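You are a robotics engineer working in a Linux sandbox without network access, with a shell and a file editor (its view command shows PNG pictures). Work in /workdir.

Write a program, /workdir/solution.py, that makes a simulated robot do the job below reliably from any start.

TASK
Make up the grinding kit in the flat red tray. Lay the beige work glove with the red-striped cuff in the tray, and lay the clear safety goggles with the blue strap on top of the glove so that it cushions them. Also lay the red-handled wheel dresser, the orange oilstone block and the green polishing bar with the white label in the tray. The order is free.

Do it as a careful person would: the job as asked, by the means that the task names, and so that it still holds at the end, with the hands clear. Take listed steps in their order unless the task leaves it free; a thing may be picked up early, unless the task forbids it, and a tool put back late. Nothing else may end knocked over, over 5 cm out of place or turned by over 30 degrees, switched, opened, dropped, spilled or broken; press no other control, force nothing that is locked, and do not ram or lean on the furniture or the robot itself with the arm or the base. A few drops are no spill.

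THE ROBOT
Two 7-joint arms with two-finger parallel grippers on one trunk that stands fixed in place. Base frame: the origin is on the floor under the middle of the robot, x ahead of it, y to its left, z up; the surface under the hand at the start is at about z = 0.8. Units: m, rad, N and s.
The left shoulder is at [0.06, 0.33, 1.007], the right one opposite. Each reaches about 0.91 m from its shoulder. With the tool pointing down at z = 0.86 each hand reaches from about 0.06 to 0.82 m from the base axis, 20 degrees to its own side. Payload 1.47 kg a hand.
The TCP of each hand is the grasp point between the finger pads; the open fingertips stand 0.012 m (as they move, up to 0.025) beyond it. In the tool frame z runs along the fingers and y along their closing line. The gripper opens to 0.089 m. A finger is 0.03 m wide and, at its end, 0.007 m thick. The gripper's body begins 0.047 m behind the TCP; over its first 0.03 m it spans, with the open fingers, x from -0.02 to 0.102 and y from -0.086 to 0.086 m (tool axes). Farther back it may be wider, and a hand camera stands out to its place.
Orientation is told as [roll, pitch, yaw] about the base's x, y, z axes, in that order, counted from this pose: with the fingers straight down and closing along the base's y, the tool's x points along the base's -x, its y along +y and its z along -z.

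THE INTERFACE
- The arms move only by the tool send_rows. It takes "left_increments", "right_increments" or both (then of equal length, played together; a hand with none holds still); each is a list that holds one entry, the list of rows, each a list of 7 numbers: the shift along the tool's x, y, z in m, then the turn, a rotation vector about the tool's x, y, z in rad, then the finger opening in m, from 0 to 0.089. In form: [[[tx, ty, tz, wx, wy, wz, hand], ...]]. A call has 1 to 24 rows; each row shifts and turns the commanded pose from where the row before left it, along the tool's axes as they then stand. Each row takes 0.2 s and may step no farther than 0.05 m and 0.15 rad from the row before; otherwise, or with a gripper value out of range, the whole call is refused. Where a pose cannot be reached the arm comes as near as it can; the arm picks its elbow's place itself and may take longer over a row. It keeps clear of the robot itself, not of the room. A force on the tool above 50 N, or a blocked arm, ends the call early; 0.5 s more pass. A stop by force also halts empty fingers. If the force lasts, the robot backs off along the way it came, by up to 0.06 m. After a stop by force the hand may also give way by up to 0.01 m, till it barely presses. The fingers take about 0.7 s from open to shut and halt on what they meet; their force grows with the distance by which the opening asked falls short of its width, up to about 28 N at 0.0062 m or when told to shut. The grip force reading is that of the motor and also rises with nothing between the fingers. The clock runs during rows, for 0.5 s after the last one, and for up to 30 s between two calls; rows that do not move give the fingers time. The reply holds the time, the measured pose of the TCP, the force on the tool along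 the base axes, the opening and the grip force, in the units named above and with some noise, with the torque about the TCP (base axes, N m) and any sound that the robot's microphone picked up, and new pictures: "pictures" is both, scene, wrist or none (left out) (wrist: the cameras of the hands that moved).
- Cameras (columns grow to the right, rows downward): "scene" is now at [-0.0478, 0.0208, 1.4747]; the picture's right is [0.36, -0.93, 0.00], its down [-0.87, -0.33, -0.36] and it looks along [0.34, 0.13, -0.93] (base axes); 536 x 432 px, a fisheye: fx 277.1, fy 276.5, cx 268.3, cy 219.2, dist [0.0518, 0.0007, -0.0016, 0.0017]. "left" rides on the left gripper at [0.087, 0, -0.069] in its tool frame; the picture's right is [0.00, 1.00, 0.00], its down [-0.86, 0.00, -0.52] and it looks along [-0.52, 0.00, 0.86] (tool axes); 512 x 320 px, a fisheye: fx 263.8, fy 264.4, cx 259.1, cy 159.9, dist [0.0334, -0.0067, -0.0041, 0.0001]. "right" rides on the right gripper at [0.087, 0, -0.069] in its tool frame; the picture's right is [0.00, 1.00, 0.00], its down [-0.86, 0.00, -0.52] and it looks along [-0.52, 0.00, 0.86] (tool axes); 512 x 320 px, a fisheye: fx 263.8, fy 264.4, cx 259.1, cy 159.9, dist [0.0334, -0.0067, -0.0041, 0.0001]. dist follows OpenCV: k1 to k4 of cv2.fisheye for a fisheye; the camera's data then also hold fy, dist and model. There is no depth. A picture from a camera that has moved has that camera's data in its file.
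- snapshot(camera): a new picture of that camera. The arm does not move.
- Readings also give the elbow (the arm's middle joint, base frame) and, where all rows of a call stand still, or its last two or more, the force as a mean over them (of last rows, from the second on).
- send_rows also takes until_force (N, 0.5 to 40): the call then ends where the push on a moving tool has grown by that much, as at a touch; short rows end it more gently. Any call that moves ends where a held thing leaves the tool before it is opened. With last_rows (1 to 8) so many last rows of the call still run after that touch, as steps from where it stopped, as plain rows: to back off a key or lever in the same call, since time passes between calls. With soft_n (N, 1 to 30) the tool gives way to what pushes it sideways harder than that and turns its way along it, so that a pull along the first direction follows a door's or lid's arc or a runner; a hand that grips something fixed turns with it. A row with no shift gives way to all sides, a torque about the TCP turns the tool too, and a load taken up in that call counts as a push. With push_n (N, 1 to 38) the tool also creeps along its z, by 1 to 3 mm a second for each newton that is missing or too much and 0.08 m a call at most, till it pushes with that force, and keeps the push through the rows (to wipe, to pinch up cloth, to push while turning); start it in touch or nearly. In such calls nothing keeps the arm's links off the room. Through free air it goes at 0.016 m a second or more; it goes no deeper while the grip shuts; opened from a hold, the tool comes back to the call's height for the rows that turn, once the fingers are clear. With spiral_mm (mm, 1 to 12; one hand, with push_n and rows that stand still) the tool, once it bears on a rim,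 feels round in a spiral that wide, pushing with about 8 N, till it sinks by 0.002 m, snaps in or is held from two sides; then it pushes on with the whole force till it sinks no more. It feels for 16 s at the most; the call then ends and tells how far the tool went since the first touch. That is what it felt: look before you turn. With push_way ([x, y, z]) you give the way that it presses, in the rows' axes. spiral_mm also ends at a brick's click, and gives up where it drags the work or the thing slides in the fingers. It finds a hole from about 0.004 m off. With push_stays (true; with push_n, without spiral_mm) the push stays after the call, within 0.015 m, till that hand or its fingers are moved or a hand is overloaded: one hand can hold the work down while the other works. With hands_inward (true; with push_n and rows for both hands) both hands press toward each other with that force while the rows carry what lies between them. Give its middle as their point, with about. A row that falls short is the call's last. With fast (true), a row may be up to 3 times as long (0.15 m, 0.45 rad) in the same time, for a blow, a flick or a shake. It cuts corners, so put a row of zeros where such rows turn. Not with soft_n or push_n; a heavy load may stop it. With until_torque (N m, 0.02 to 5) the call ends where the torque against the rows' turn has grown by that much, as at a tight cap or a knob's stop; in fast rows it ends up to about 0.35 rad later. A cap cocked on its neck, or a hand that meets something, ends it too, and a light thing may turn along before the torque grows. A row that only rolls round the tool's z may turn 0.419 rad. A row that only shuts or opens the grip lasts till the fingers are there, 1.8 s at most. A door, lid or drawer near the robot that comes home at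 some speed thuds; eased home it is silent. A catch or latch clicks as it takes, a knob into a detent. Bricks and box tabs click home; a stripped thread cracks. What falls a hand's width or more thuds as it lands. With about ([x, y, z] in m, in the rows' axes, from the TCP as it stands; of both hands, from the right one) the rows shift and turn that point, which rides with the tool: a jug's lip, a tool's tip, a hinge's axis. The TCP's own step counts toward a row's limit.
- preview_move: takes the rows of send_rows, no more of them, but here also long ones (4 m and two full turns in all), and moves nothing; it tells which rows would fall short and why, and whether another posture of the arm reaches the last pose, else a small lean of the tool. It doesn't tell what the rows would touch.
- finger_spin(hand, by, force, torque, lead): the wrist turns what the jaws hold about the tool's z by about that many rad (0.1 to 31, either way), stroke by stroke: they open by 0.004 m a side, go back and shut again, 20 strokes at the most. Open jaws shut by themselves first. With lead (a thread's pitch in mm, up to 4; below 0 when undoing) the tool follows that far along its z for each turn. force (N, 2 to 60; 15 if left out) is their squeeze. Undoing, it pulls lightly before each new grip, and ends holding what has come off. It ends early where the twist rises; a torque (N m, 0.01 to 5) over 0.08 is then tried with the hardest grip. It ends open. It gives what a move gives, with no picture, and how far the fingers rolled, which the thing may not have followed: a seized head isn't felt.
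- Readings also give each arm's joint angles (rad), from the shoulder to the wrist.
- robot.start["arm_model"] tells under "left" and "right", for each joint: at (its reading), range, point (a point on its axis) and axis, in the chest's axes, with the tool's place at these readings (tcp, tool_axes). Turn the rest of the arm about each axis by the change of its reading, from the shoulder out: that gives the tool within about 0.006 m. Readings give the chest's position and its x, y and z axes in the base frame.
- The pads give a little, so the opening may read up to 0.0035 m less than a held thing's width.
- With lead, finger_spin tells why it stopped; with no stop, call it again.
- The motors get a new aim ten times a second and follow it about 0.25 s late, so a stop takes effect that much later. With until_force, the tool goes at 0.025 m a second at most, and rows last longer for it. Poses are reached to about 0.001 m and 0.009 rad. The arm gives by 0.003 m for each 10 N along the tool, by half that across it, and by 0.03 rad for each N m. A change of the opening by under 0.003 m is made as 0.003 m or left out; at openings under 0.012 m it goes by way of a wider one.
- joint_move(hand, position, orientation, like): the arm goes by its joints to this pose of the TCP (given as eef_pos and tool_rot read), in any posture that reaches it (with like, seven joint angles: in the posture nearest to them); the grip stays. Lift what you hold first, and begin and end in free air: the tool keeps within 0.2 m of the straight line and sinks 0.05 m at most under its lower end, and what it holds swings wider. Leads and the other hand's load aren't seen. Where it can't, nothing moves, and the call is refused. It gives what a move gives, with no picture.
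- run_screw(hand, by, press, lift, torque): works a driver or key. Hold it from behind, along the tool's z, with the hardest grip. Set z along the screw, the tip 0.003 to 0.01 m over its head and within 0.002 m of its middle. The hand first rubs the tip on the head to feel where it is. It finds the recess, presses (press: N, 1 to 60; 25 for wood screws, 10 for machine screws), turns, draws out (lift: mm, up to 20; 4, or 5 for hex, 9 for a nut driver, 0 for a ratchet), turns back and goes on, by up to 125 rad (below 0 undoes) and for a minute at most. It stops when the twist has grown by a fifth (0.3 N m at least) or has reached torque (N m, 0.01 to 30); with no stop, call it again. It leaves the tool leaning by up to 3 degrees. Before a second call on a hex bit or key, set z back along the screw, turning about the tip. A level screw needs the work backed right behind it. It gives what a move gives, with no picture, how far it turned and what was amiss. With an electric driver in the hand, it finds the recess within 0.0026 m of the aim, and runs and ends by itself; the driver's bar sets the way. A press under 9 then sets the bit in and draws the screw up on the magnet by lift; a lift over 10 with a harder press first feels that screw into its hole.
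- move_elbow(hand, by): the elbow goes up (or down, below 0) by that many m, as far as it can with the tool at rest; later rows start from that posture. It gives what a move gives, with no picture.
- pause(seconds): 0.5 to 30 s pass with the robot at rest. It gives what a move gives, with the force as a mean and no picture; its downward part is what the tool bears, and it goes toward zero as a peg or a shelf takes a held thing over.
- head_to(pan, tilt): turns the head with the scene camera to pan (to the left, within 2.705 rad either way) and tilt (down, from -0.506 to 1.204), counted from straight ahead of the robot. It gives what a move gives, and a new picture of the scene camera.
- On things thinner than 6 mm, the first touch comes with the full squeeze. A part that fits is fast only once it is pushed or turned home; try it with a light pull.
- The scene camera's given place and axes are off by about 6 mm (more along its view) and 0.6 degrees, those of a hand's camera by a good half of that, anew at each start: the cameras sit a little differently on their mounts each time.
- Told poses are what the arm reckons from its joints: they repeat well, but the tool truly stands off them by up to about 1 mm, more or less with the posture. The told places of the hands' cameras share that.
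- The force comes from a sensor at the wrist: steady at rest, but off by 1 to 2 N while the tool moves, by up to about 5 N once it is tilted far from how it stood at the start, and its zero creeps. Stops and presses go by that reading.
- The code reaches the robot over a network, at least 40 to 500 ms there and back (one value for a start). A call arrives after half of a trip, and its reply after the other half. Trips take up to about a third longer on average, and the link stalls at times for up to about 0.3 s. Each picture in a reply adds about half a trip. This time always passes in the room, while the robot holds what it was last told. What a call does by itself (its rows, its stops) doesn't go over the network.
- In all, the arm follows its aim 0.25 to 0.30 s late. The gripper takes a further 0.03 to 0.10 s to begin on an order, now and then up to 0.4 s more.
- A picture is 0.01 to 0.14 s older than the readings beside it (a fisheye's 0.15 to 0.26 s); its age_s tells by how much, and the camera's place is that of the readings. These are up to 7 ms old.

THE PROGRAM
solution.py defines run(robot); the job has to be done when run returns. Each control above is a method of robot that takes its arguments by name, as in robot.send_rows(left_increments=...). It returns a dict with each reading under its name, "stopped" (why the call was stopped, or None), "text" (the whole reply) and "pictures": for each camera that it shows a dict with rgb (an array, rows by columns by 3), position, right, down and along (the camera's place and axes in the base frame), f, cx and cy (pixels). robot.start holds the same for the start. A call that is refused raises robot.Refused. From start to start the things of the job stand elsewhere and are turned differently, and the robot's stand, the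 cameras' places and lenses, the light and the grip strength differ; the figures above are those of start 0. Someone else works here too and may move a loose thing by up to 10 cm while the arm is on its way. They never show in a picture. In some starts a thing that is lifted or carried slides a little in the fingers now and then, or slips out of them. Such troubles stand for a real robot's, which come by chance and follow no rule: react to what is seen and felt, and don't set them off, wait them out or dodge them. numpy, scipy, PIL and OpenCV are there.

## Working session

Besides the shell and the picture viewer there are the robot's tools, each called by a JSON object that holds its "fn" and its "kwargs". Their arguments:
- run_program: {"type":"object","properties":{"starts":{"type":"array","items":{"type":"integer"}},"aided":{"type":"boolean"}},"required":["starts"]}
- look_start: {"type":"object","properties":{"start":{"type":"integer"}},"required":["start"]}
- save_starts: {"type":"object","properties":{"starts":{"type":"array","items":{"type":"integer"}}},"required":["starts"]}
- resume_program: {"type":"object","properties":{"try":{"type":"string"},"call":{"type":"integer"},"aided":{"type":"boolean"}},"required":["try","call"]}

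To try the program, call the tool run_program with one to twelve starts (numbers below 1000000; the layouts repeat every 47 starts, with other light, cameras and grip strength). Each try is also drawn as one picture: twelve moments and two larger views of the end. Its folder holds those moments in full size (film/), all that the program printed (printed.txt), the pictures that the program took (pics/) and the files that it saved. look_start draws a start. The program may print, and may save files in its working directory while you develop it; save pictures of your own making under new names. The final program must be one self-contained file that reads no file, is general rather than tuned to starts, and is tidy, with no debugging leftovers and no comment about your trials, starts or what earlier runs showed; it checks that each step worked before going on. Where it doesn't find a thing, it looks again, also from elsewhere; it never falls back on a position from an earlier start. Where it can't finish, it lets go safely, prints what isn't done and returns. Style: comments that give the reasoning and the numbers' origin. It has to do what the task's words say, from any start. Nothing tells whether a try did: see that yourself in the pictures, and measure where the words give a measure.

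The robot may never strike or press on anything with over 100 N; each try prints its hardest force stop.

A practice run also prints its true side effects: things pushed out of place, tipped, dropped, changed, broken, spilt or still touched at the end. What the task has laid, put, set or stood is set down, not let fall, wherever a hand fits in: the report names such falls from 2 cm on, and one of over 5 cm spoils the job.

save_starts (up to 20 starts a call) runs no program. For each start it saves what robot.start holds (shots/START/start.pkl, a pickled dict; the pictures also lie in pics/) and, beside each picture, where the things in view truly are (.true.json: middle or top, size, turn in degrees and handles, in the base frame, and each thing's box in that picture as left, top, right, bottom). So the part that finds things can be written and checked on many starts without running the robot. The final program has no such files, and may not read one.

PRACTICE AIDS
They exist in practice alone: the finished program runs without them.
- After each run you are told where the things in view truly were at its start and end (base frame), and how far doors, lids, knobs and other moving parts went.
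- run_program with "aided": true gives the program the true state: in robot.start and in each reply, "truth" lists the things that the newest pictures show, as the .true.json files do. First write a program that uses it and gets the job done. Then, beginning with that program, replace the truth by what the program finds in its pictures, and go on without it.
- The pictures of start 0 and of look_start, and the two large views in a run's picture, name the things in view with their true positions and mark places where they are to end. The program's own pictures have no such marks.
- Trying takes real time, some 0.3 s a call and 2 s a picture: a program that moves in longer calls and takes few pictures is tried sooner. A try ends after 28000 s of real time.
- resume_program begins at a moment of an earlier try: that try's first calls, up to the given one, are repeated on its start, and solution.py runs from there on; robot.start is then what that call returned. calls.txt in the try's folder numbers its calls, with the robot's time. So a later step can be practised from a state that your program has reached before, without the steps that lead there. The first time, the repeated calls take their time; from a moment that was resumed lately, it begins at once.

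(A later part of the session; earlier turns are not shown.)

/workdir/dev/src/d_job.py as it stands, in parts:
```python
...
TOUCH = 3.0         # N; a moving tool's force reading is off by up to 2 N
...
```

```bash
cd /workdir; cut -c1-215 runs/012_start0/log.txt | head -75
```

```text
  1    4.0 l park<survey                  n0   p [0.1696, 0.62, 1.1197] r [0.0, 0.0, -1.93] F [0.0, 0.1, -0.3] w 0.0888 q [-1.2, -0.5, -0.0, 2.1, -0.0, 1.6, 0.0] 
  2    7.6 r park<survey                  n0   p [0.1696, -0.6203, 1.1201] r [-0.01, -0.0, 1.93] F [0.3, 0.0, 0.3] w 0.0888 q [-1.2, -0.5, -0.0, 2.1, -0.0, 1.6, 0.0] 
  3    9.0 PICTURE scene survey glove(0.363 0.539 -88 z0.800-0.826 t0) tray(0.490 0.048 150 z0.800-0.825 t0) goggles(0.667 0.585 -85 z0.799-0.876 t1) dresser(0.370 -0.283 -146 z0.800-0.823 t0) stone(0.736 -0.239 0 z
  4   14.7 l reach<travel<view            n24  p [0.5112, 0.1642, 1.1181] r [0.0, 0.0, -1.93] F [-0.1, 0.6, 0.2] w 0.0888 q [-1.4, -0.4, 1.5, 1.6, 0.4, 1.6, 1.3] 
  5   15.8 l reach<travel<view            n2   p [0.5257, 0.1432, 1.1174] r [0.0, 0.0, -1.93] F [-0.3, 0.3, 0.1] w 0.0888 q [-1.6, -0.4, 1.6, 1.5, 0.4, 1.6, 1.3] 
  6   15.8 PICTURE left look<view<inspect glove(0.363 0.539 -88 z0.800-0.826 t0) tray(0.490 0.048 150 z0.800-0.825 t0) goggles(0.667 0.585 -85 z0.799-0.876 t1) dresser(0.370 -0.283 -146 z0.800-0.823 t0) stone(0.736 
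    PLAN glove left cost 2.1 open 0.089 pick [0.   0.   3.14] hold [0.   0.25 3.14] at [ 0.    -0.037  0.054] spot [-0.047 -0.044  0.   ] side -1 target 0.553 0.063 150 (1.2s)
  7   21.6 l reach<travel<view            n19  p [0.3602, 0.6072, 1.0477] r [-0.0, 0.0, -1.54] F [-0.2, -0.2, -0.1] w 0.0888 q [-1.4, -0.3, 0.6, 2.1, 0.2, 1.3, 0.7] 
  8   21.6 PICTURE left look<view<inspect glove(0.363 0.539 -88 z0.800-0.826 t0) tray(0.490 0.048 150 z0.800-0.825 t0) goggles(0.667 0.585 -85 z0.799-0.876 t1) dresser(0.370 -0.283 -146 z0.800-0.823 t0) stone(0.736 
    PLAN glove left cost 2.1 open 0.089 pick [0.   0.   3.14] hold [0.   0.25 3.14] at [ 0.    -0.037  0.054] spot [-0.047 -0.044  0.   ] side -1 target 0.553 0.063 150 (1.2s)
  9   25.5 l reach<travel<approach        n9   p [0.3222, 0.5369, 0.8688] r [0.23, 0.0, -1.54] F [-0.4, 0.2, 0.0] w 0.0888 q [-1.2, -0.5, 0.5, 2.8, 0.6, 0.7, 0.4] 
 10   25.5 PICTURE left look<approach<put glove(0.363 0.539 -88 z0.800-0.826 t0) tray(0.490 0.048 150 z0.800-0.825 t0) goggles(0.667 0.585 -85 z0.799-0.876 t1) dresser(0.370 -0.283 -146 z0.800-0.823 t0) stone(0.736 
 11   26.7 l reach<fold_strip<move_glove  n1   p [0.3225, 0.5371, 0.8691] r [0.23, 0.0, -1.54] F [-0.2, 0.1, 0.1] w 0.0888 q [-1.2, -0.5, 0.5, 2.8, 0.6, 0.7, 0.4] 
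 12   29.5 l lower<fold_strip<move_glove  n10 u3.0 p [0.322, 0.5375, 0.8276] r [0.23, 0.0, -1.54] F [-0.9, 0.1, 1.7] w 0.0888 q [-1.2, -0.3, 0.5, 2.8, 0.7, 0.5, 0.4] STOP stopped in row 10 (left hand): the force on 
 13   31.8 l fold_strip<move_glove<put    n8  p8 p [0.3281, 0.5395, 0.8321] r [0.29, 0.0, -1.53] F [-2.9, 1.6, 5.7] w 0.0741 q [-1.2, -0.3, 0.5, 2.8, 0.8, 0.5, 0.3] 
 14   35.5 l fold_strip<move_glove<put    n15 p8 p [0.365, 0.5408, 0.8585] r [-0.65, 0.01, -1.53] F [-6.2, 0.8, 17.0] w 0.0460 q [-1.2, 0.4, 0.8, 2.0, -0.5, 1.5, 1.5] 
 15   36.9 l reach<fold_strip<move_glove  n4   p [0.3627, 0.539, 0.8638] r [-0.64, 0.0, -1.53] F [-0.1, 0.6, 0.1] w 0.0421 q [-1.2, 0.4, 0.8, 2.0, -0.4, 1.5, 1.5] STOP stopped in row 4 (left hand): the held thing le
 16   38.0 l reach<fold_strip<move_glove  n2   p [0.3621, 0.5412, 0.8709] r [-0.64, 0.01, -1.53] F [-0.1, -0.1, 0.1] w 0.0421 q [-1.2, 0.4, 0.8, 2.0, -0.4, 1.5, 1.4] 
 17   39.7 l reach<fold_strip<move_glove  n5   p [0.3413, 0.5379, 0.8883] r [-0.0, 0.0, -1.54] F [-0.8, 0.4, 0.1] w 0.0888 q [-1.3, -0.4, 0.7, 2.6, 0.3, 0.9, 0.7] 
 18   41.9 l lower<grip<move_glove        n7  u3.0 p [0.342, 0.5372, 0.8549] r [0.0, 0.0, -1.54] F [0.1, 0.3, 0.1] w 0.0888 q [-1.3, -0.3, 0.7, 2.6, 0.3, 0.8, 0.8] 
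 19   43.4 l set_fingers<grip<move_glove  n1   p [0.3422, 0.5374, 0.8551] r [0.0, 0.0, -1.54] F [-0.5, 0.5, -0.2] w 0.0000 q [-1.3, -0.3, 0.7, 2.6, 0.3, 0.8, 0.8] 
glove: the fingers did not close on the glove
 20   44.5 l set_fingers<let_go           n1   p [0.3422, 0.5374, 0.8551] r [0.0, 0.0, -1.54] F [-0.3, 0.7, -0.2] w 0.0140 q [-1.3, -0.3, 0.7, 2.6, 0.3, 0.8, 0.8] 
 21   45.8 l let_go                       n3   p [0.3422, 0.5378, 0.9103] r [0.0, 0.0, -1.54] F [-0.4, 0.0, -0.1] w 0.0140 q [-1.3, -0.4, 0.6, 2.5, 0.3, 1.0, 0.7] 
    PLAN glove left cost 2.1 open 0.089 pick [0.   0.   3.14] hold [0.   0.25 3.14] at [ 0.    -0.037  0.054] spot [-0.047 -0.044  0.   ] side -1 target 0.553 0.063 150 (1.0s)
 22   49.7 l reach<travel<view            n8   p [0.3606, 0.6076, 1.0469] r [-0.0, -0.0, -1.54] F [-0.4, 0.4, 0.3] w 0.0888 q [-1.4, -0.3, 0.6, 2.1, 0.2, 1.3, 0.7] 
 23   49.7 PICTURE left look<view<inspect glove(0.385 0.538 -90 z0.800-0.826 t0) tray(0.490 0.048 150 z0.800-0.825 t0) goggles(0.667 0.585 -85 z0.799-0.876 t1) dresser(0.370 -0.283 -146 z0.800-0.823 t0) stone(0.736 
    PLAN glove left cost 1.9 open 0.089 pick [0.   0.   3.14] hold [0.   0.25 3.14] at [ 0.    -0.037  0.054] spot [-0.047 -0.044  0.   ] side -1 target 0.553 0.063 150 (1.1s)
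 24   53.5 l reach<travel<approach        n9   p [0.3448, 0.5381, 0.8684] r [0.23, 0.0, -1.57] F [-0.5, 0.5, 0.2] w 0.0888 q [-1.2, -0.4, 0.5, 2.7, 0.6, 0.6, 0.4] 
 25   53.5 PICTURE left look<approach<put glove(0.385 0.538 -90 z0.800-0.826 t0) tray(0.490 0.048 150 z0.800-0.825 t0) goggles(0.667 0.585 -85 z0.799-0.876 t1) dresser(0.370 -0.283 -146 z0.800-0.823 t0) stone(0.736 
 26   54.7 l reach<fold_strip<move_glove  n1   p [0.3439, 0.5377, 0.8684] r [0.23, 0.0, -1.57] F [-0.3, 0.4, 0.6] w 0.0888 q [-1.2, -0.4, 0.5, 2.7, 0.6, 0.6, 0.4] 
 27   57.5 l lower<fold_strip<move_glove  n10 u3.0 p [0.343, 0.537, 0.8281] r [0.23, -0.0, -1.57] F [-1.3, -0.2, 1.3] w 0.0888 q [-1.2, -0.3, 0.6, 2.8, 0.6, 0.5, 0.4] STOP stopped in row 10 (left hand): the force on
 28   60.0 l fold_strip<move_glove<put    n8  p8 p [0.3512, 0.5382, 0.8331] r [0.28, 0.0, -1.57] F [-1.6, 0.0, 1.2] w 0.0720 q [-1.1, -0.3, 0.5, 2.8, 0.7, 0.4, 0.3] STOP stopped in row 8 (left hand): the held thing 
 29   63.7 l fold_strip<move_glove<put    n15 p8 p [0.3887, 0.5401, 0.8583] r [-0.65, 0.01, -1.57] F [-5.2, 0.5, 15.7] w 0.0449 q [-1.1, 0.5, 0.7, 1.9, -0.5, 1.6, 1.5] 
 30   65.1 l reach<fold_strip<move_glove  n4   p [0.386, 0.538, 0.8642] r [-0.64, 0.0, -1.57] F [-0.3, 0.4, -0.1] w 0.0432 q [-1.1, 0.4, 0.7, 1.9, -0.5, 1.5, 1.4] STOP stopped in row 4 (left hand): the held thing le
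 31   66.2 l reach<fold_strip<move_glove  n2   p [0.3859, 0.5405, 0.8701] r [-0.65, 0.01, -1.57] F [-0.5, 0.3, -0.3] w 0.0432 q [-1.1, 0.4, 0.7, 1.9, -0.5, 1.6, 1.4] 
 32   67.9 l reach<fold_strip<move_glove  n5   p [0.3638, 0.538, 0.8884] r [0.0, 0.0, -1.57] F [-0.5, 0.1, -0.2] w 0.0888 q [-1.2, -0.3, 0.6, 2.5, 0.2, 0.9, 0.8] 
 33   70.1 l lower<grip<move_glove        n7  u3.0 p [0.3633, 0.5377, 0.8556] r [0.0, 0.0, -1.57] F [-0.2, 0.4, 0.0] w 0.0888 q [-1.3, -0.2, 0.7, 2.6, 0.2, 0.7, 0.8] 
 34   71.6 l set_fingers<grip<move_glove  n1   p [0.3634, 0.5378, 0.8559] r [0.0, 0.0, -1.57] F [-0.3, 0.4, -0.1] w 0.0000 q [-1.3, -0.2, 0.7, 2.6, 0.2, 0.7, 0.8] 
glove: the fingers did not close on the glove
 35   72.7 l set_fingers<let_go           n1   p [0.3634, 0.5378, 0.8559] r [0.0, 0.0, -1.57] F [-0.1, 0.3, -0.2] w 0.0140 q [-1.3, -0.2, 0.7, 2.6, 0.2, 0.7, 0.8] 
 36   74.0 l let_go                       n3   p [0.3637, 0.537, 0.9101] r [0.0, 0.0, -1.57] F [-0.1, 0.6, 0.1] w 0.0140 q [-1.3, -0.3, 0.6, 2.5, 0.2, 0.9, 0.8] 
    PLAN glove left cost 1.9 open 0.089 pick [0.   0.   3.14] hold [0.   0.25 3.14] at [ 0.    -0.037  0.054] spot [-0.047 -0.044  0.   ] side -1 target 0.553 0.063 150 (1.0s)
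 37   77.9 l reach<travel<view            n8   p [0.3856, 0.6065, 1.0467] r [-0.0, -0.0, -1.57] F [-0.1, 0.0, 0.2] w 0.0888 q [-1.3, -0.2, 0.5, 2.0, 0.1, 1.3, 0.8] 
 38   77.9 PICTURE left look<view<inspect glove(0.411 0.538 -91 z0.800-0.826 t0) tray(0.490 0.048 150 z0.800-0.825 t0) goggles(0.667 0.585 -85 z0.799-0.876 t1) dresser(0.370 -0.283 -146 z0.800-0.823 t0) stone(0.736 
    PLAN glove left cost 1.9 open 0.089 pick [0.   0.   3.14] hold [0.   0.25 3.14] at [ 0.    -0.037  0.054] spot [-0.047 -0.044  0.   ] side -1 target 0.553 0.063 150 (0.9s)
 39   81.5 l reach<travel<approach        n9   p [0.3696, 0.5386, 0.8682] r [0.23, 0.0, -1.58] F [-0.1, 0.0, -0.1] w 0.0888 q [-1.2, -0.3, 0.5, 2.7, 0.5, 0.6, 0.5] 
 40   81.5 PICTURE left look<approach<put glove(0.411 0.538 -91 z0.800-0.826 t0) tray(0.490 0.048 150 z0.800-0.825 t0) goggles(0.667 0.585 -85 z0.799-0.876 t1) dresser(0.370 -0.283 -146 z0.800-0.823 t0) stone(0.736 
 41   82.7 l reach<fold_strip<move_glove  n1   p [0.3697, 0.5388, 0.8685] r [0.23, 0.0, -1.58] F [-0.1, 0.0, -0.1] w 0.0888 q [-1.2, -0.3, 0.5, 2.7, 0.5, 0.6, 0.5] 
 42   85.5 l lower<fold_strip<move_glove  n10 u3.0 p [0.3705, 0.5389, 0.828] r [0.23, -0.0, -1.59] F [0.0, 0.4, 0.3] w 0.0888 q [-1.1, -0.2, 0.5, 2.7, 0.5, 0.4, 0.5] STOP stopped in row 10 (left hand): the force on 
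 43   88.4 l fold_strip<move_glove<put    n8  p8 p [0.3776, 0.54, 0.8321] r [0.29, 0.0, -1.59] F [-2.2, -0.3, 7.1] w 0.0736 q [-1.1, -0.2, 0.5, 2.7, 0.7, 0.4, 0.4] 
 44   92.7 l fold_strip<move_glove<put    n15 p8 p [0.4153, 0.5392, 0.8573] r [-0.64, 0.0, -1.59] F [-3.4, 0.8, 12.2] w 0.0453 q [-0.9, 0.5, 0.6, 1.8, -0.4, 1.6, 1.4] 
 45   94.1 l reach<fold_strip<move_glove  n4   p [0.4114, 0.538, 0.8642] r [-0.64, -0.0, -1.59] F [-0.4, -0.1, -0.4] w 0.0423 q [-0.9, 0.5, 0.6, 1.8, -0.4, 1.6, 1.4] STOP stopped in row 4 (left hand): the held thing
 46   95.2 l reach<fold_strip<move_glove  n2   p [0.4123, 0.539, 0.8692] r [-0.64, 0.0, -1.59] F [-0.2, 0.1, -0.1] w 0.0423 q [-0.9, 0.5, 0.6, 1.8, -0.4, 1.6, 1.4] 
 47   96.9 l reach<fold_strip<move_glove  n5   p [0.3903, 0.5388, 0.8883] r [0.0, 0.0, -1.59] F [-0.3, 0.6, 0.2] w 0.0888 q [-1.1, -0.2, 0.6, 2.5, 0.1, 0.8, 0.9] 
 48   99.0 l lower<grip<move_glove        n7  u3.0 p [0.3895, 0.5374, 0.8556] r [0.0, 0.0, -1.59] F [0.0, 0.1, -0.1] w 0.0888 q [-1.1, -0.1, 0.6, 2.5, 0.1, 0.7, 0.9] 
 49  100.5 l set_fingers<grip<move_glove  n1   p [0.389, 0.5378, 0.8558] r [-0.0, -0.01, -1.59] F [-0.2, 0.2, -0.2] w 0.0000 q [-1.1, -0.1, 0.6, 2.5, 0.1, 0.8, 0.9] 
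glove: the fingers did not close on the glove
 50  101.8 l set_fingers<let_go           n1   p [0.3891, 0.5378, 0.8558] r [-0.0, -0.01, -1.59] F [-0.1, 0.2, -0.4] w 0.0140 q [-1.1, -0.1, 0.6, 2.5, 0.1, 0.8, 0.9] 
 51  103.2 l let_go                       n3   p [0.3887, 0.5372, 0.9099] r [-0.0, -0.0, -1.59] F [0.0, 0.3, 0.1] w 0.0140 q [-1.1, -0.2, 0.5, 2.4, 0.1, 0.9, 0.9] 
    PLAN glove left cost 1.9 open 0.089 pick [0.   0.   3.14] hold [0.   0.25 3.14] at [ 0.    -0.037  0.054] spot [-0.047 -0.044  0.   ] side -1 target 0.553 0.063 150 (1.0s)
 52  107.0 l reach<travel<view            n8   p [0.4126, 0.606, 1.0471] r [0.0, -0.0, -1.59] F [-0.3, 0.0, -0.3] w 0.0888 q [-1.2, -0.1, 0.5, 1.9, 0.1, 1.3, 0.8] 
 53  107.0 PICTURE left look<view<inspect glove(0.437 0.536 -93 z0.800-0.826 t0) tray(0.490 0.048 150 z0.800-0.825 t0) goggles(0.667 0.585 -85 z0.799-0.876 t1) dresser(0.370 -0.283 -146 z0.800-0.823 t0) stone(0.736 
    PLAN glove left cost 1.9 open 0.089 pick [0.   0.   3.14] hold [0.   0.25 3.14] at [ 0.    -0.037  0.054] spot [-0.047 -0.044  0.   ] side -1 target 0.553 0.063 150 (1.0s)
 54  110.8 l reach<travel<approach        n9   p [0.396, 0.5383, 0.8686] r [0.23, 0.0, -1.62] F [-0.2, 0.0, 0.0] w 0.0888 q [-1.1, -0.2, 0.5, 2.6, 0.5, 0.6, 0.6] 
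 55  110.8 PICTURE left look<approach<put glove(0.437 0.536 -93 z0.800-0.826 t0) tray(0.490 0.048 150 z0.800-0.825 t0) goggles(0.667 0.585 -85 z0.799-0.876 t1) dresser(0.370 -0.283 -146 z0.800-0.823 t0) stone(0.736 
 56  112.0 l reach<fold_strip<move_glove  n1   p [0.396, 0.5385, 0.8683] r [0.22, -0.0, -1.62] F [-0.3, -0.1, -0.2] w 0.0888 q [-1.1, -0.2, 0.5, 2.6, 0.4, 0.6, 0.6] 
 57  114.8 l lower<fold_strip<move_glove  n10 u3.0 p [0.395, 0.5376, 0.8276] r [0.23, 0.0, -1.62] F [-1.3, -0.2, 1.0] w 0.0888 q [-1.1, -0.1, 0.5, 2.7, 0.5, 0.4, 0.6] STOP stopped in row 10 (left hand): the force on
 58  117.1 l fold_strip<move_glove<put    n8  p8 p [0.4032, 0.5388, 0.8323] r [0.29, 0.0, -1.62] F [-2.9, 0.2, 6.9] w 0.0736 q [-1.1, -0.1, 0.5, 2.7, 0.6, 0.4, 0.5] 
 59  120.9 l fold_strip<move_glove<put    n15 p8 p [0.4393, 0.5369, 0.859] r [-0.64, 0.01, -1.62] F [-3.9, 0.1, 16.2] w 0.0453 q [-0.8, 0.5, 0.5, 1.7, -0.4, 1.6, 1.4] 
 60  122.6 l reach<fold_strip<move_glove  n4   p [0.4366, 0.5355, 0.8636] r [-0.64, 0.0, -1.62] F [-0.3, 0.3, -0.2] w 0.0432 q [-0.8, 0.5, 0.5, 1.7, -0.4, 1.6, 1.4] STOP stopped in row 4 (left hand): the held thing 
 61  123.7 l reach<fold_strip<move_glove  n2   p [0.4359, 0.5367, 0.8706] r [-0.65, 0.0, -1.62] F [-0.6, 0.2, -0.2] w 0.0432 q [-0.8, 0.5, 0.5, 1.7, -0.4, 1.6, 1.4] 
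 62  125.4 l reach<fold_strip<move_glove  n5   p [0.4155, 0.5373, 0.8887] r [0.0, 0.0, -1.63] F [-0.1, 0.3, 0.1] w 0.0888 q [-1.0, -0.1, 0.5, 2.4, 0.1, 0.8, 0.9] 
 63  127.5 l lower<grip<move_glove        n7  u3.0 p [0.4166, 0.5373, 0.855] r [0.0, -0.0, -1.62] F [-0.2, 0.3, 0.0] w 0.0888 q [-1.0, -0.0, 0.5, 2.4, 0.0, 0.7, 1.0] 
 64  128.8 l set_fingers<grip<move_glove  n1   p [0.4188, 0.5372, 0.8579] r [0.01, -0.0, -1.62] F [0.4, -1.1, 5.0] w 0.0347 q [-1.0, -0.0, 0.5, 2.4, 0.0, 0.7, 1.0] 
```

View /workdir/runs/012_start0/film.png

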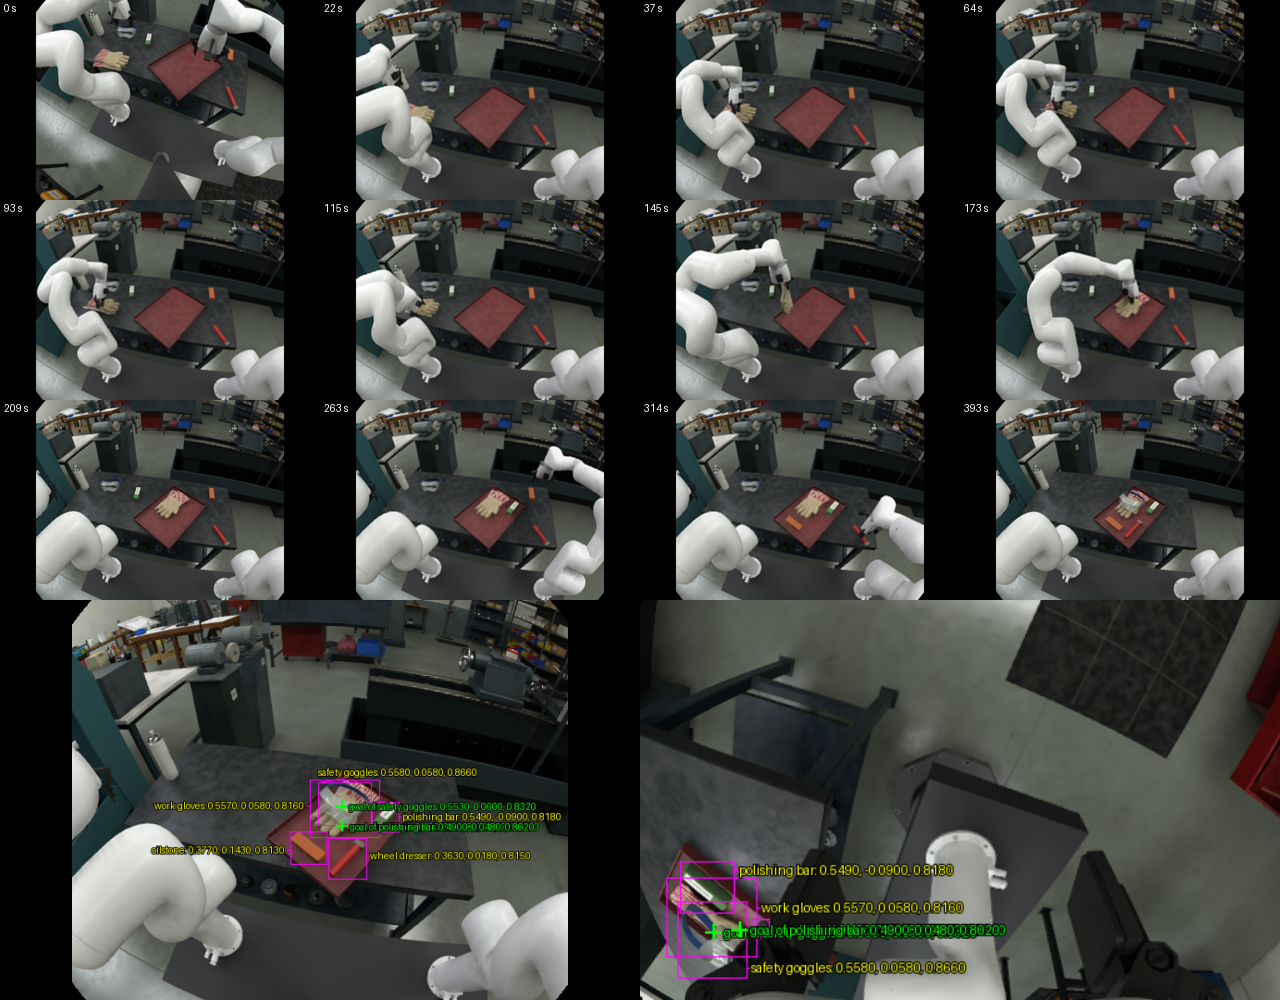

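```bash
cd /workdir; cat > dev/lg.sh <<'E'
# lg.sh run from to : compact log
sed -n "${2:-1},${3:-999}p" runs/$1*/log.txt | sed -E 's/ q \[[^]]*\]//; s/ +/ /g; s/stopped in row ([0-9]+) \((left|right) hand\): the/r\1/; s/, /,/g; s/force on the tool changed by as much as was asked/TOUCH/' | cut -c1-${4:-150}
E
bash dev/lg.sh 012 76 220 | grep -v PICTURE; cat dev/e8.py | head -90
```

```text
 65 131.7 l haul<move_glove<put n11 p [0.4535,0.5362,1.0047] r [0.0,-0.0,-1.62] F [-0.1,0.5,-1.8] w 0.0281 
 66 133.3 l haul<carry<move_glove n4 p [0.4611,0.4684,1.0045] r [0.03,0.0,-1.88] F [-0.1,0.2,-1.5] w 0.0281 
 67 136.7 l haul<carry<move_glove n3 u3.0 p [0.4692,0.4022,1.0052] r [0.07,-0.01,-2.12] F [-0.2,0.4,-1.2] w 0.0281 
 68 141.0 l haul<carry<move_glove n4 u3.0 p [0.4795,0.3128,1.0049] r [0.11,-0.01,-2.47] F [-0.1,0.0,-1.6] w 0.0281 
 69 145.3 l haul<carry<move_glove n4 u3.0 p [0.4907,0.2232,1.0055] r [0.14,0.0,-2.82] F [-0.2,-0.1,-1.5] w 0.0281 
 70 149.6 l haul<carry<move_glove n4 u3.0 p [0.5005,0.1334,1.006] r [0.19,-0.01,3.13] F [-0.4,0.2,-1.2] w 0.0281 
 71 153.0 l haul<carry<move_glove n3 u3.0 p [0.508,0.0669,1.006] r [0.22,0.01,2.87] F [-0.4,0.3,-1.1] w 0.0269 
 72 156.7 l haul<carry<move_glove n4 u3.0 p [0.5164,-0.0004,1.0055] r [0.24,-0.0,2.62] F [-0.6,0.2,-1.7] w 0.0269 
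 73 164.3 l haul<move_glove<put n16 u6.0 p [0.5674,0.0872,0.8965] r [0.25,0.0,2.61] F [-0.1,0.2,-0.7] w 0.0269 
 74 166.8 l lower<move_glove<put n9 u3.0 p [0.5703,0.0932,0.8661] r [0.25,0.0,2.61] F [0.1,0.3,0.6] w 0.0269 STOP r9 TOUCH; the commanded pose now li
 75 168.1 l set_fingers<move_glove<put n1 p [0.5703,0.0932,0.8661] r [0.25,0.0,2.61] F [-0.1,0.5,0.1] w 0.0600 
 76 169.6 l reach<move_glove<put n4 p [0.5755,0.1037,0.9105] r [0.25,0.0,2.61] F [-0.1,0.5,-0.3] w 0.0600 
 77 170.9 l reach<smooth<move_glove n3 p [0.5506,0.057,0.9] r [0.25,-0.0,2.62] F [-0.4,0.4,0.0] w 0.0000 
 78 173.2 l lower<smooth<move_glove n8 u3.0 p [0.5502,0.0584,0.861] r [0.25,-0.0,2.61] F [-0.2,0.1,0.1] w 0.0000 
 79 176.7 l smooth<move_glove<put n14 u6.0 p [0.5839,0.1165,0.8623] r [0.25,0.0,2.62] F [-0.2,-0.2,-0.4] w 0.0000 
 80 178.0 l reach<rise<smooth n3 p [0.5828,0.1167,0.9016] r [0.25,0.0,2.62] F [0.0,0.1,0.0] w 0.0000 
 81 181.7 l reach<travel<view n11 p [0.5541,0.0129,1.1267] r [0.0,0.1,2.62] F [-0.1,-0.1,-0.2] w 0.0888 
 PLAN bar left cost 0.0 open 0.065 pick [0. 0. 3.14] hold [0. 0. 3.14] at [0. 0. 0.029] spot [-0.12 0.09 0. ] side 0 target 0.549 -0.090 150 (0.5s)
 83 186.6 l reach<travel<view n16 p [0.638,0.3823,0.9594] r [0.0,0.0,-2.84] F [-0.2,0.3,0.1] w 0.0888 
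 PLAN bar left cost 0.0 open 0.065 pick [0. 0. 3.14] hold [0. 0. 3.14] at [0. 0. 0.029] spot [-0.12 0.09 0. ] side 0 target 0.549 -0.090 150 (0.5s)
 85 189.5 l reach<travel<approach n5 p [0.616,0.3756,0.8724] r [0.0,0.0,-2.84] F [-0.2,0.0,0.3] w 0.0649 
 87 192.2 l lower<grip<move_thing n9 u3.0 p [0.6164,0.3761,0.8294] r [0.0,0.0,-2.84] F [-0.1,-0.2,0.1] w 0.0649 
 88 194.1 l set_fingers<grip<move_thing n1 p [0.6164,0.3761,0.8297] r [0.0,0.0,-2.84] F [0.0,0.1,0.2] w 0.0347 
 89 195.7 l haul<move_thing<put n4 p [0.6169,0.3761,0.875] r [0.0,0.0,-2.84] F [-0.5,0.2,-1.9] w 0.0347 
 90 197.3 l haul<carry<move_thing n4 p [0.6081,0.3184,0.8739] r [-0.0,0.0,-2.95] F [-0.3,0.2,-0.6] w 0.0000 STOP r4 held thing left the tool; the comm
bar: the bar slipped out of the fingers
 91 198.5 l set_fingers<let_go n1 p [0.608,0.318,0.8738] r [-0.0,0.0,-2.95] F [-0.1,-0.1,-0.3] w 0.0140 
 92 199.7 l let_go n2 p [0.6083,0.3184,0.9102] r [-0.0,0.0,-2.95] F [-0.2,0.4,-0.7] w 0.0140 
 93 205.8 l reach<travel<park n24 p [0.1877,0.6069,1.1116] r [0.0,-0.0,-1.97] F [-0.1,-0.3,0.0] w 0.0883 
 94 206.9 l reach<travel<park n2 p [0.1696,0.6196,1.1203] r [0.0,-0.0,-1.94] F [-0.3,0.4,-0.3] w 0.0883 
 95 207.9 l park<survey<search n0 p [0.1699,0.6205,1.1199] r [0.0,-0.0,-1.94] F [-0.6,0.4,0.0] w 0.0883 
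 PLAN bar left cost 0.0 open 0.065 pick [0. 0. 3.14] hold [0. 0. 3.14] at [0. 0. 0.029] spot [-0.12 0.09 0. ] side 0 target 0.549 -0.090 150 (15.0s)
 97 215.4 l reach<travel<view n24 p [0.6109,0.3444,0.9657] r [-0.0,-0.0,-2.97] F [-0.4,0.1,0.1] w 0.0883 
 98 216.5 l reach<travel<view n2 p [0.6299,0.3321,0.9587] r [-0.0,0.0,-3.01] F [-0.2,0.1,-0.1] w 0.0883 
 PLAN bar left cost 0.0 open 0.065 pick [0. 0. 3.14] hold [0. 0. 3.14] at [0. 0. 0.029] spot [-0.12 0.09 0. ] side 0 target 0.549 -0.090 150 (0.5s)
100 219.2 l reach<travel<approach n5 p [0.6069,0.3284,0.8733] r [-0.0,-0.0,-3.02] F [0.0,0.2,-0.1] w 0.0644 
102 222.0 l lower<grip<move_thing n9 u3.0 p [0.6071,0.328,0.8291] r [0.01,-0.0,-3.02] F [-0.2,-0.4,-0.1] w 0.0644 
103 223.3 l set_fingers<grip<move_thing n1 p [0.6071,0.3279,0.8295] r [0.01,0.0,-3.02] F [-0.3,-0.1,-0.2] w 0.0352 
104 224.9 l haul<move_thing<put n4 p [0.6062,0.3274,0.8741] r [0.01,-0.0,-3.02] F [-0.2,0.1,-1.5] w 0.0352 
105 226.4 l haul<carry<move_thing n4 p [0.5995,0.2752,0.8742] r [0.0,0.0,-3.1] F [0.1,0.2,-1.1] w 0.0352 
106 230.6 l haul<carry<move_thing n5 u3.0 p [0.5874,0.1887,0.8741] r [0.01,-0.0,3.04] F [0.0,0.0,-1.2] w 0.0352 
107 234.8 l haul<carry<move_thing n5 u3.0 p [0.5747,0.1007,0.8741] r [0.0,0.0,2.91] F [-0.1,0.1,-1.2] w 0.0347 
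108 239.0 l haul<carry<move_thing n5 u3.0 p [0.5636,0.0155,0.8739] r [0.0,-0.0,2.79] F [-0.3,0.0,-1.4] w 0.0347 
109 242.6 l haul<carry<move_thing n4 u3.0 p [0.5536,-0.0555,0.8736] r [0.0,0.0,2.67] F [-0.3,0.0,-1.3] w 0.0347 
110 244.9 l haul<carry<move_thing n3 u3.0 p [0.5478,-0.0899,0.8752] r [-0.0,0.01,2.62] F [-0.2,0.0,-1.1] w 0.0347 
111 247.7 l lower<move_thing<put n10 u3.0 p [0.5489,-0.0902,0.8323] r [0.0,-0.0,2.62] F [-0.3,0.5,-0.5] w 0.0347 STOP r10 TOUCH; the commanded pose no
112 249.2 l set_fingers<move_thing<put n1 p [0.5488,-0.0903,0.8323] r [0.0,-0.0,2.62] F [-0.3,-0.1,-0.2] w 0.0492 
113 250.6 l reach<rise<move_thing n3 p [0.5492,-0.0908,0.8766] r [0.0,0.0,2.62] F [-0.5,0.1,-0.1] w 0.0492 
114 254.1 l reach<travel<view n12 p [0.5543,0.012,1.1269] r [0.0,0.09,2.61] F [-0.1,-0.1,-0.2] w 0.0888 
 PLAN stone right cost 0.1 open 0.070 pick [0.15 0. 0. ] hold [0.15 0. 0. ] at [-0.003 0. 0.03 ] spot [ 0.144 -0.027 4.712] side 0 target 0.379 0.143 
116 257.2 l park<view<inspect n0 p [0.1693,0.6197,1.1201] r [0.01,0.0,-1.93] F [0.0,-0.2,0.3] w 0.0888 
117 262.8 r reach<travel<view n24 p [0.7065,-0.2586,0.9646] r [-0.03,0.19,3.08] F [-0.1,-0.5,0.4] w 0.0888 
118 263.9 r reach<travel<view n2 p [0.7288,-0.2431,0.9572] r [-0.03,0.2,3.14] F [-0.3,-0.5,0.3] w 0.0888 
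 PLAN stone right cost 0.1 open 0.070 pick [0.15 0. 0. ] hold [0.15 0. 0. ] at [-0.003 0. 0.03 ] spot [ 0.144 -0.027 4.712] side 0 target 0.379 0.143 
120 266.7 r reach<travel<approach n6 p [0.7331,-0.2395,0.8647] r [0.0,0.15,-3.14] F [-0.1,-0.7,-0.4] w 0.0699 
122 269.3 r lower<grip<move_thing n8 u3.0 p [0.7338,-0.2388,0.8299] r [-0.0,0.15,3.14] F [-0.2,-0.5,0.0] w 0.0699 
123 271.1 r set_fingers<grip<move_thing n1 p [0.734,-0.2389,0.83] r [-0.0,0.15,3.14] F [0.6,-0.1,-0.2] w 0.0400 
124 272.6 r haul<move_thing<put n4 p [0.7335,-0.2384,0.8742] r [-0.0,0.15,3.14] F [-0.1,-0.3,-3.1] w 0.0400 
125 276.3 r haul<carry<move_thing n4 u3.0 p [0.6886,-0.1911,0.8745] r [-0.0,0.15,-3.01] F [0.0,-0.5,-2.0] w 0.0400 
126 280.5 r haul<carry<move_thing n4 u3.0 p [0.6297,-0.1275,0.8746] r [0.0,0.15,-2.84] F [0.2,-0.4,-1.9] w 0.0400 
127 284.7 r haul<carry<move_thing n4 u3.0 p [0.5694,-0.0646,0.8743] r [-0.0,0.14,-2.66] F [-0.1,-0.5,-2.5] w 0.0400 
128 288.8 r haul<carry<move_thing n4 u3.0 p [0.5113,-0.0022,0.8747] r [-0.0,0.15,-2.49] F [-0.2,-0.6,-2.6] w 0.0400 
129 293.1 r haul<carry<move_thing n4 u3.0 p [0.4511,0.0619,0.8747] r [0.0,0.15,-2.31] F [0.0,-0.5,-2.5] w 0.0400 
130 297.2 r haul<carry<move_thing n4 u3.0 p [0.3932,0.1251,0.874] r [-0.0,0.15,-2.14] F [0.2,-0.3,-2.3] w 0.0400 
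131 298.4 r haul<carry<move_thing n2 p [0.3769,0.1408,0.8745] r [0.0,0.16,-2.09] F [0.0,-0.2,-2.4] w 0.0400 
132 301.3 r lower<move_thing<put n10 u3.0 p [0.3761,0.1408,0.8331] r [-0.0,0.15,-2.1] F [-0.2,-0.2,-2.1] w 0.0400 STOP r10 TOUCH; the commanded pose n
133 302.4 r set_fingers<move_thing<put n1 p [0.377,0.141,0.8329] r [-0.0,0.15,-2.1] F [0.0,-0.4,0.2] w 0.0536 
134 303.5 r reach<rise<move_thing n2 p [0.3767,0.1406,0.8684] r [-0.0,0.15,-2.1] F [0.2,0.1,0.0] w 0.0536 
135 306.8 r reach<travel<view n12 p [0.4944,0.0972,1.132] r [0.07,0.19,-2.09] F [-0.1,-0.3,-0.2] w 0.0883 
 PLAN dresser right cost 0.1 open 0.053 pick [0. 0. 3.14] hold [0. 0. 3.14] at [0.012 0. 0.029] spot [0.096 0.09 3.142] side 0 target 0.362 0.018 -29 
137 311.5 r reach<travel<view n17 p [0.3865,-0.2705,0.9561] r [0.0,0.0,-2.55] F [-0.2,-0.5,0.0] w 0.0883 
 PLAN dresser right cost 0.1 open 0.053 pick [0. 0. 3.14] hold [0. 0. 3.14] at [0.012 0. 0.029] spot [0.096 0.09 3.142] side 0 target 0.362 0.018 -29 
139 314.2 r reach<travel<approach n6 p [0.3597,-0.2904,0.8669] r [0.0,-0.0,-2.55] F [-0.2,-0.5,0.0] w 0.0524 
141 316.8 r lower<grip<move_thing n8 u3.0 p [0.3609,-0.2893,0.8285] r [0.0,-0.0,-2.56] F [0.1,-0.6,0.0] w 0.0524 
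142 318.1 r set_fingers<grip<move_thing n1 p [0.3607,-0.2894,0.8284] r [0.0,-0.0,-2.56] F [-0.3,-1.1,0.2] w 0.0232 
143 319.6 r haul<move_thing<put n4 p [0.3608,-0.2888,0.8738] r [0.0,-0.0,-2.56] F [-0.3,-0.4,-2.0] w 0.0232 
144 321.2 r haul<carry<move_thing n4 p [0.3618,-0.2514,0.8726] r [-0.0,-0.0,-2.3] F [0.2,-0.7,-2.1] w 0.0232 
145 322.7 r haul<carry<move_thing n4 p [0.3645,-0.201,0.8743] r [0.0,-0.0,-1.97] F [0.2,-0.6,-2.0] w 0.0232 
146 325.4 r haul<carry<move_thing n4 u3.0 p [0.3658,-0.1509,0.8735] r [0.0,-0.01,-1.62] F [0.0,-0.8,-2.1] w 0.0232 
147 328.6 r haul<carry<move_thing n5 u3.0 p [0.3687,-0.088,0.8747] r [0.0,0.0,-1.21] F [0.1,-0.3,-2.1] w 0.0232 
148 331.3 r haul<carry<move_thing n4 u3.0 p [0.3695,-0.0383,0.8728] r [0.0,0.0,-0.86] F [0.0,-0.8,-2.2] w 0.0232 
149 334.1 r haul<carry<move_thing n4 u3.0 p [0.3724,0.012,0.8742] r [-0.0,-0.0,-0.53] F [0.2,-1.0,-2.2] w 0.0232 
150 335.1 r haul<carry<move_thing n1 p [0.3725,0.0119,0.874] r [-0.0,0.01,-0.52] F [0.1,-0.6,-1.6] w 0.0232 
151 337.9 r lower<move_thing<put n10 u3.0 p [0.3727,0.0122,0.8315] r [0.0,-0.0,-0.52] F [0.0,-0.8,0.0] w 0.0232 STOP r10 TOUCH; the commanded pose now
152 339.1 r set_fingers<move_thing<put n1 p [0.3727,0.0122,0.8316] r [0.0,-0.0,-0.52] F [-0.2,-0.7,-0.3] w 0.0375 
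153 340.2 r reach<rise<move_thing n2 p [0.3721,0.0117,0.8697] r [0.0,-0.0,-0.52] F [0.2,-0.3,-0.6] w 0.0375 
154 343.7 r reach<travel<view n11 p [0.4009,0.1005,1.1177] r [-0.0,-0.0,-0.52] F [-0.5,-0.8,0.2] w 0.0888 
 PLAN goggles left cost 0.1 open 0.076 pick [0. 0. 0.] hold [0. 0. 0.] at [ 0. -0.055 0.053] spot [-0. 0. 1.571] side 0 target 0.557 0.058 -119 (0.1s)
156 347.0 r park<view<inspect n0 p [0.1693,-0.62,1.1199] r [-0.0,0.0,1.93] F [0.0,-0.4,0.0] w 0.0888 
157 352.6 l reach<travel<view n24 p [0.6338,0.5416,1.0206] r [-0.09,-0.03,1.77] F [0.1,-0.1,0.0] w 0.0888 
158 353.7 l reach<travel<view n2 p [0.6542,0.5378,1.0158] r [-0.09,-0.03,1.66] F [0.3,0.0,0.1] w 0.0888 
 PLAN goggles left cost 0.1 open 0.076 pick [0. 0. 0.] hold [0. 0. 0.] at [ 0. -0.055 0.053] spot [-0. 0. 1.571] side 0 target 0.557 0.058 -119 (0.0s)
160 356.1 l reach<travel<approach n6 p [0.6115,0.5803,0.9188] r [0.0,-0.0,1.65] F [0.3,-0.1,-0.1] w 0.0759 
162 359.9 l lower<grip<move_thing n14 u3.0 p [0.6113,0.5814,0.8528] r [0.0,0.0,1.66] F [-0.4,-0.2,0.3] w 0.0759 
163 361.8 l set_fingers<grip<move_thing n1 p [0.6121,0.5805,0.8533] r [0.0,0.0,1.66] F [0.3,0.1,2.0] w 0.0465 
164 363.3 l haul<move_thing<put n4 p [0.612,0.5799,0.8973] r [0.0,0.0,1.66] F [0.3,-0.5,-0.9] w 0.0465 
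165 364.8 l haul<carry<move_thing n4 p [0.5987,0.5192,0.898] r [0.0,-0.0,1.58] F [0.1,0.0,-0.9] w 0.0465 
166 366.5 l haul<carry<move_thing n4 p [0.5823,0.4348,0.8968] r [-0.0,0.0,1.49] F [-0.2,-0.1,-1.0] w 0.0465 
167 368.0 l haul<carry<move_thing n4 p [0.5638,0.3536,0.8976] r [0.0,-0.0,1.39] F [0.1,-0.2,-1.3] w 0.0465 
168 373.0 l haul<carry<move_thing n5 u3.0 p [0.5439,0.2488,0.8983] r [0.0,-0.0,1.27] F [-0.4,-0.1,-1.0] w 0.0465 
169 377.0 l haul<carry<move_thing n4 u3.0 p [0.5261,0.1678,0.8984] r [-0.0,0.0,1.16] F [0.0,0.1,-0.8] w 0.0465 
170 381.1 l haul<carry<move_thing n4 u3.0 p [0.5086,0.0847,0.8978] r [0.0,0.0,1.07] F [0.2,-0.3,-0.6] w 0.0465 
171 382.0 l haul<carry<move_thing n1 u3.0 p [0.5088,0.0846,0.8986] r [-0.0,-0.0,1.06] F [0.0,0.1,-0.5] w 0.0465 
172 383.9 l lower<move_thing<put n5 u3.0 p [0.509,0.0847,0.8821] r [-0.0,0.0,1.06] F [0.3,0.4,0.6] w 0.0465 STOP r5 TOUCH; the commanded pose now li
173 385.0 l set_fingers<move_thing<put n1 p [0.509,0.0847,0.882] r [-0.0,0.0,1.06] F [0.0,0.0,-0.1] w 0.0605 
174 386.5 l reach<rise<move_thing n4 p [0.5091,0.0856,0.9471] r [-0.0,0.0,1.06] F [0.1,-0.3,-0.1] w 0.0605 
175 389.6 l reach<travel<view n10 p [0.4398,-0.043,1.1175] r [-0.0,0.0,1.06] F [-0.2,0.0,-0.2] w 0.0883 
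177 392.5 l park<run<run n0 p [0.169,0.6195,1.12] r [0.0,0.0,-1.93] F [0.1,0.0,0.1] w 0.0883 
The kit is made up.
def run(robot):
    b=B(robot); h='left'; G='safety goggles'
    def fr():
        g=b.truth[G]; c=np.array(g['centre'])*[1,1,0]; yaw=np.radians(g['yaw'])
        return c,np.array([np.cos(yaw),np.sin(yaw),0]),np.array([-np.sin(yaw),np.cos(yaw),0])
    c,ax,ay=fr()
    RV=lambda ax:np.stack([ax,np.cross(-Z,ax),-Z],1)
    R=RV(ax)
    b.jm(h,c+Z*0.98,R,like=[0,-0.2,0,2,0,1.3,0]); b.show(h,'jm'); b.snap(h); tr(b,G)
    b.grip(h,0.0)
    for u,v in ((0,0.02),(0,-0.015),(0,-0.06),(0,0.075)):
        c,ax,ay=fr(); P=c+u*ax+v*ay
        b.go(h,P+0.92*Z,R)
        b.go(h,P+0.83*Z,R,step=0.005,until_force=1.5); b.show(h,f'probe {u} {v}'); print('tip z',b.pose(h)[0][2]-0.0248); b.snap(h); tr(b,G)
        b.go(h,P+0.92*Z,R)
    b.snap(h); c,ax,ay=fr(); R=RV(ax)
    P=c-0.052*ay
    b.go(h,P+0.92*Z,R,w=0.089); b.grip(h,0.089,2)
    b.go(h,P+0.848*Z,R,step=0.005,until_force=2); b.show(h,'around'); b.snap(h); tr(b,G)
    b.grip(h,0.0); b.show(h,'grip'); b.snap(h); tr(b,G)
    p,_=b.pose(h)
    b.go(h,p+0.06*Z,R,step=0.01); b.show(h,'lift'); b.up(robot.pause(seconds=1)); b.show(h,'pause'); b.snap(h); tr(b,G)
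    gc,yaw,gx,gy=gframe(b)
    R2=Rz(np.pi/2-0.5)@R
    T=gc-0.03*(Rz(np.pi/2-0.5)@ay)
    b.go(h,T+(p[2]+0.06)*Z,R2,step=0.02); b.show(h,'over'); b.snap(h); tr(b,G)
    b.go(h,T+(p[2]+0.015)*Z,R2,step=0.004,until_force=2); b.show(h,'down'); b.snap(h); tr(b,G)
    b.grip(h,0.075,2); b.show(h,'open'); b.snap(h); tr(b,G)
    b.go(h,T+0.98*Z,R2,step=0.02); b.snap(h); tr(b,G); tr(b)
```

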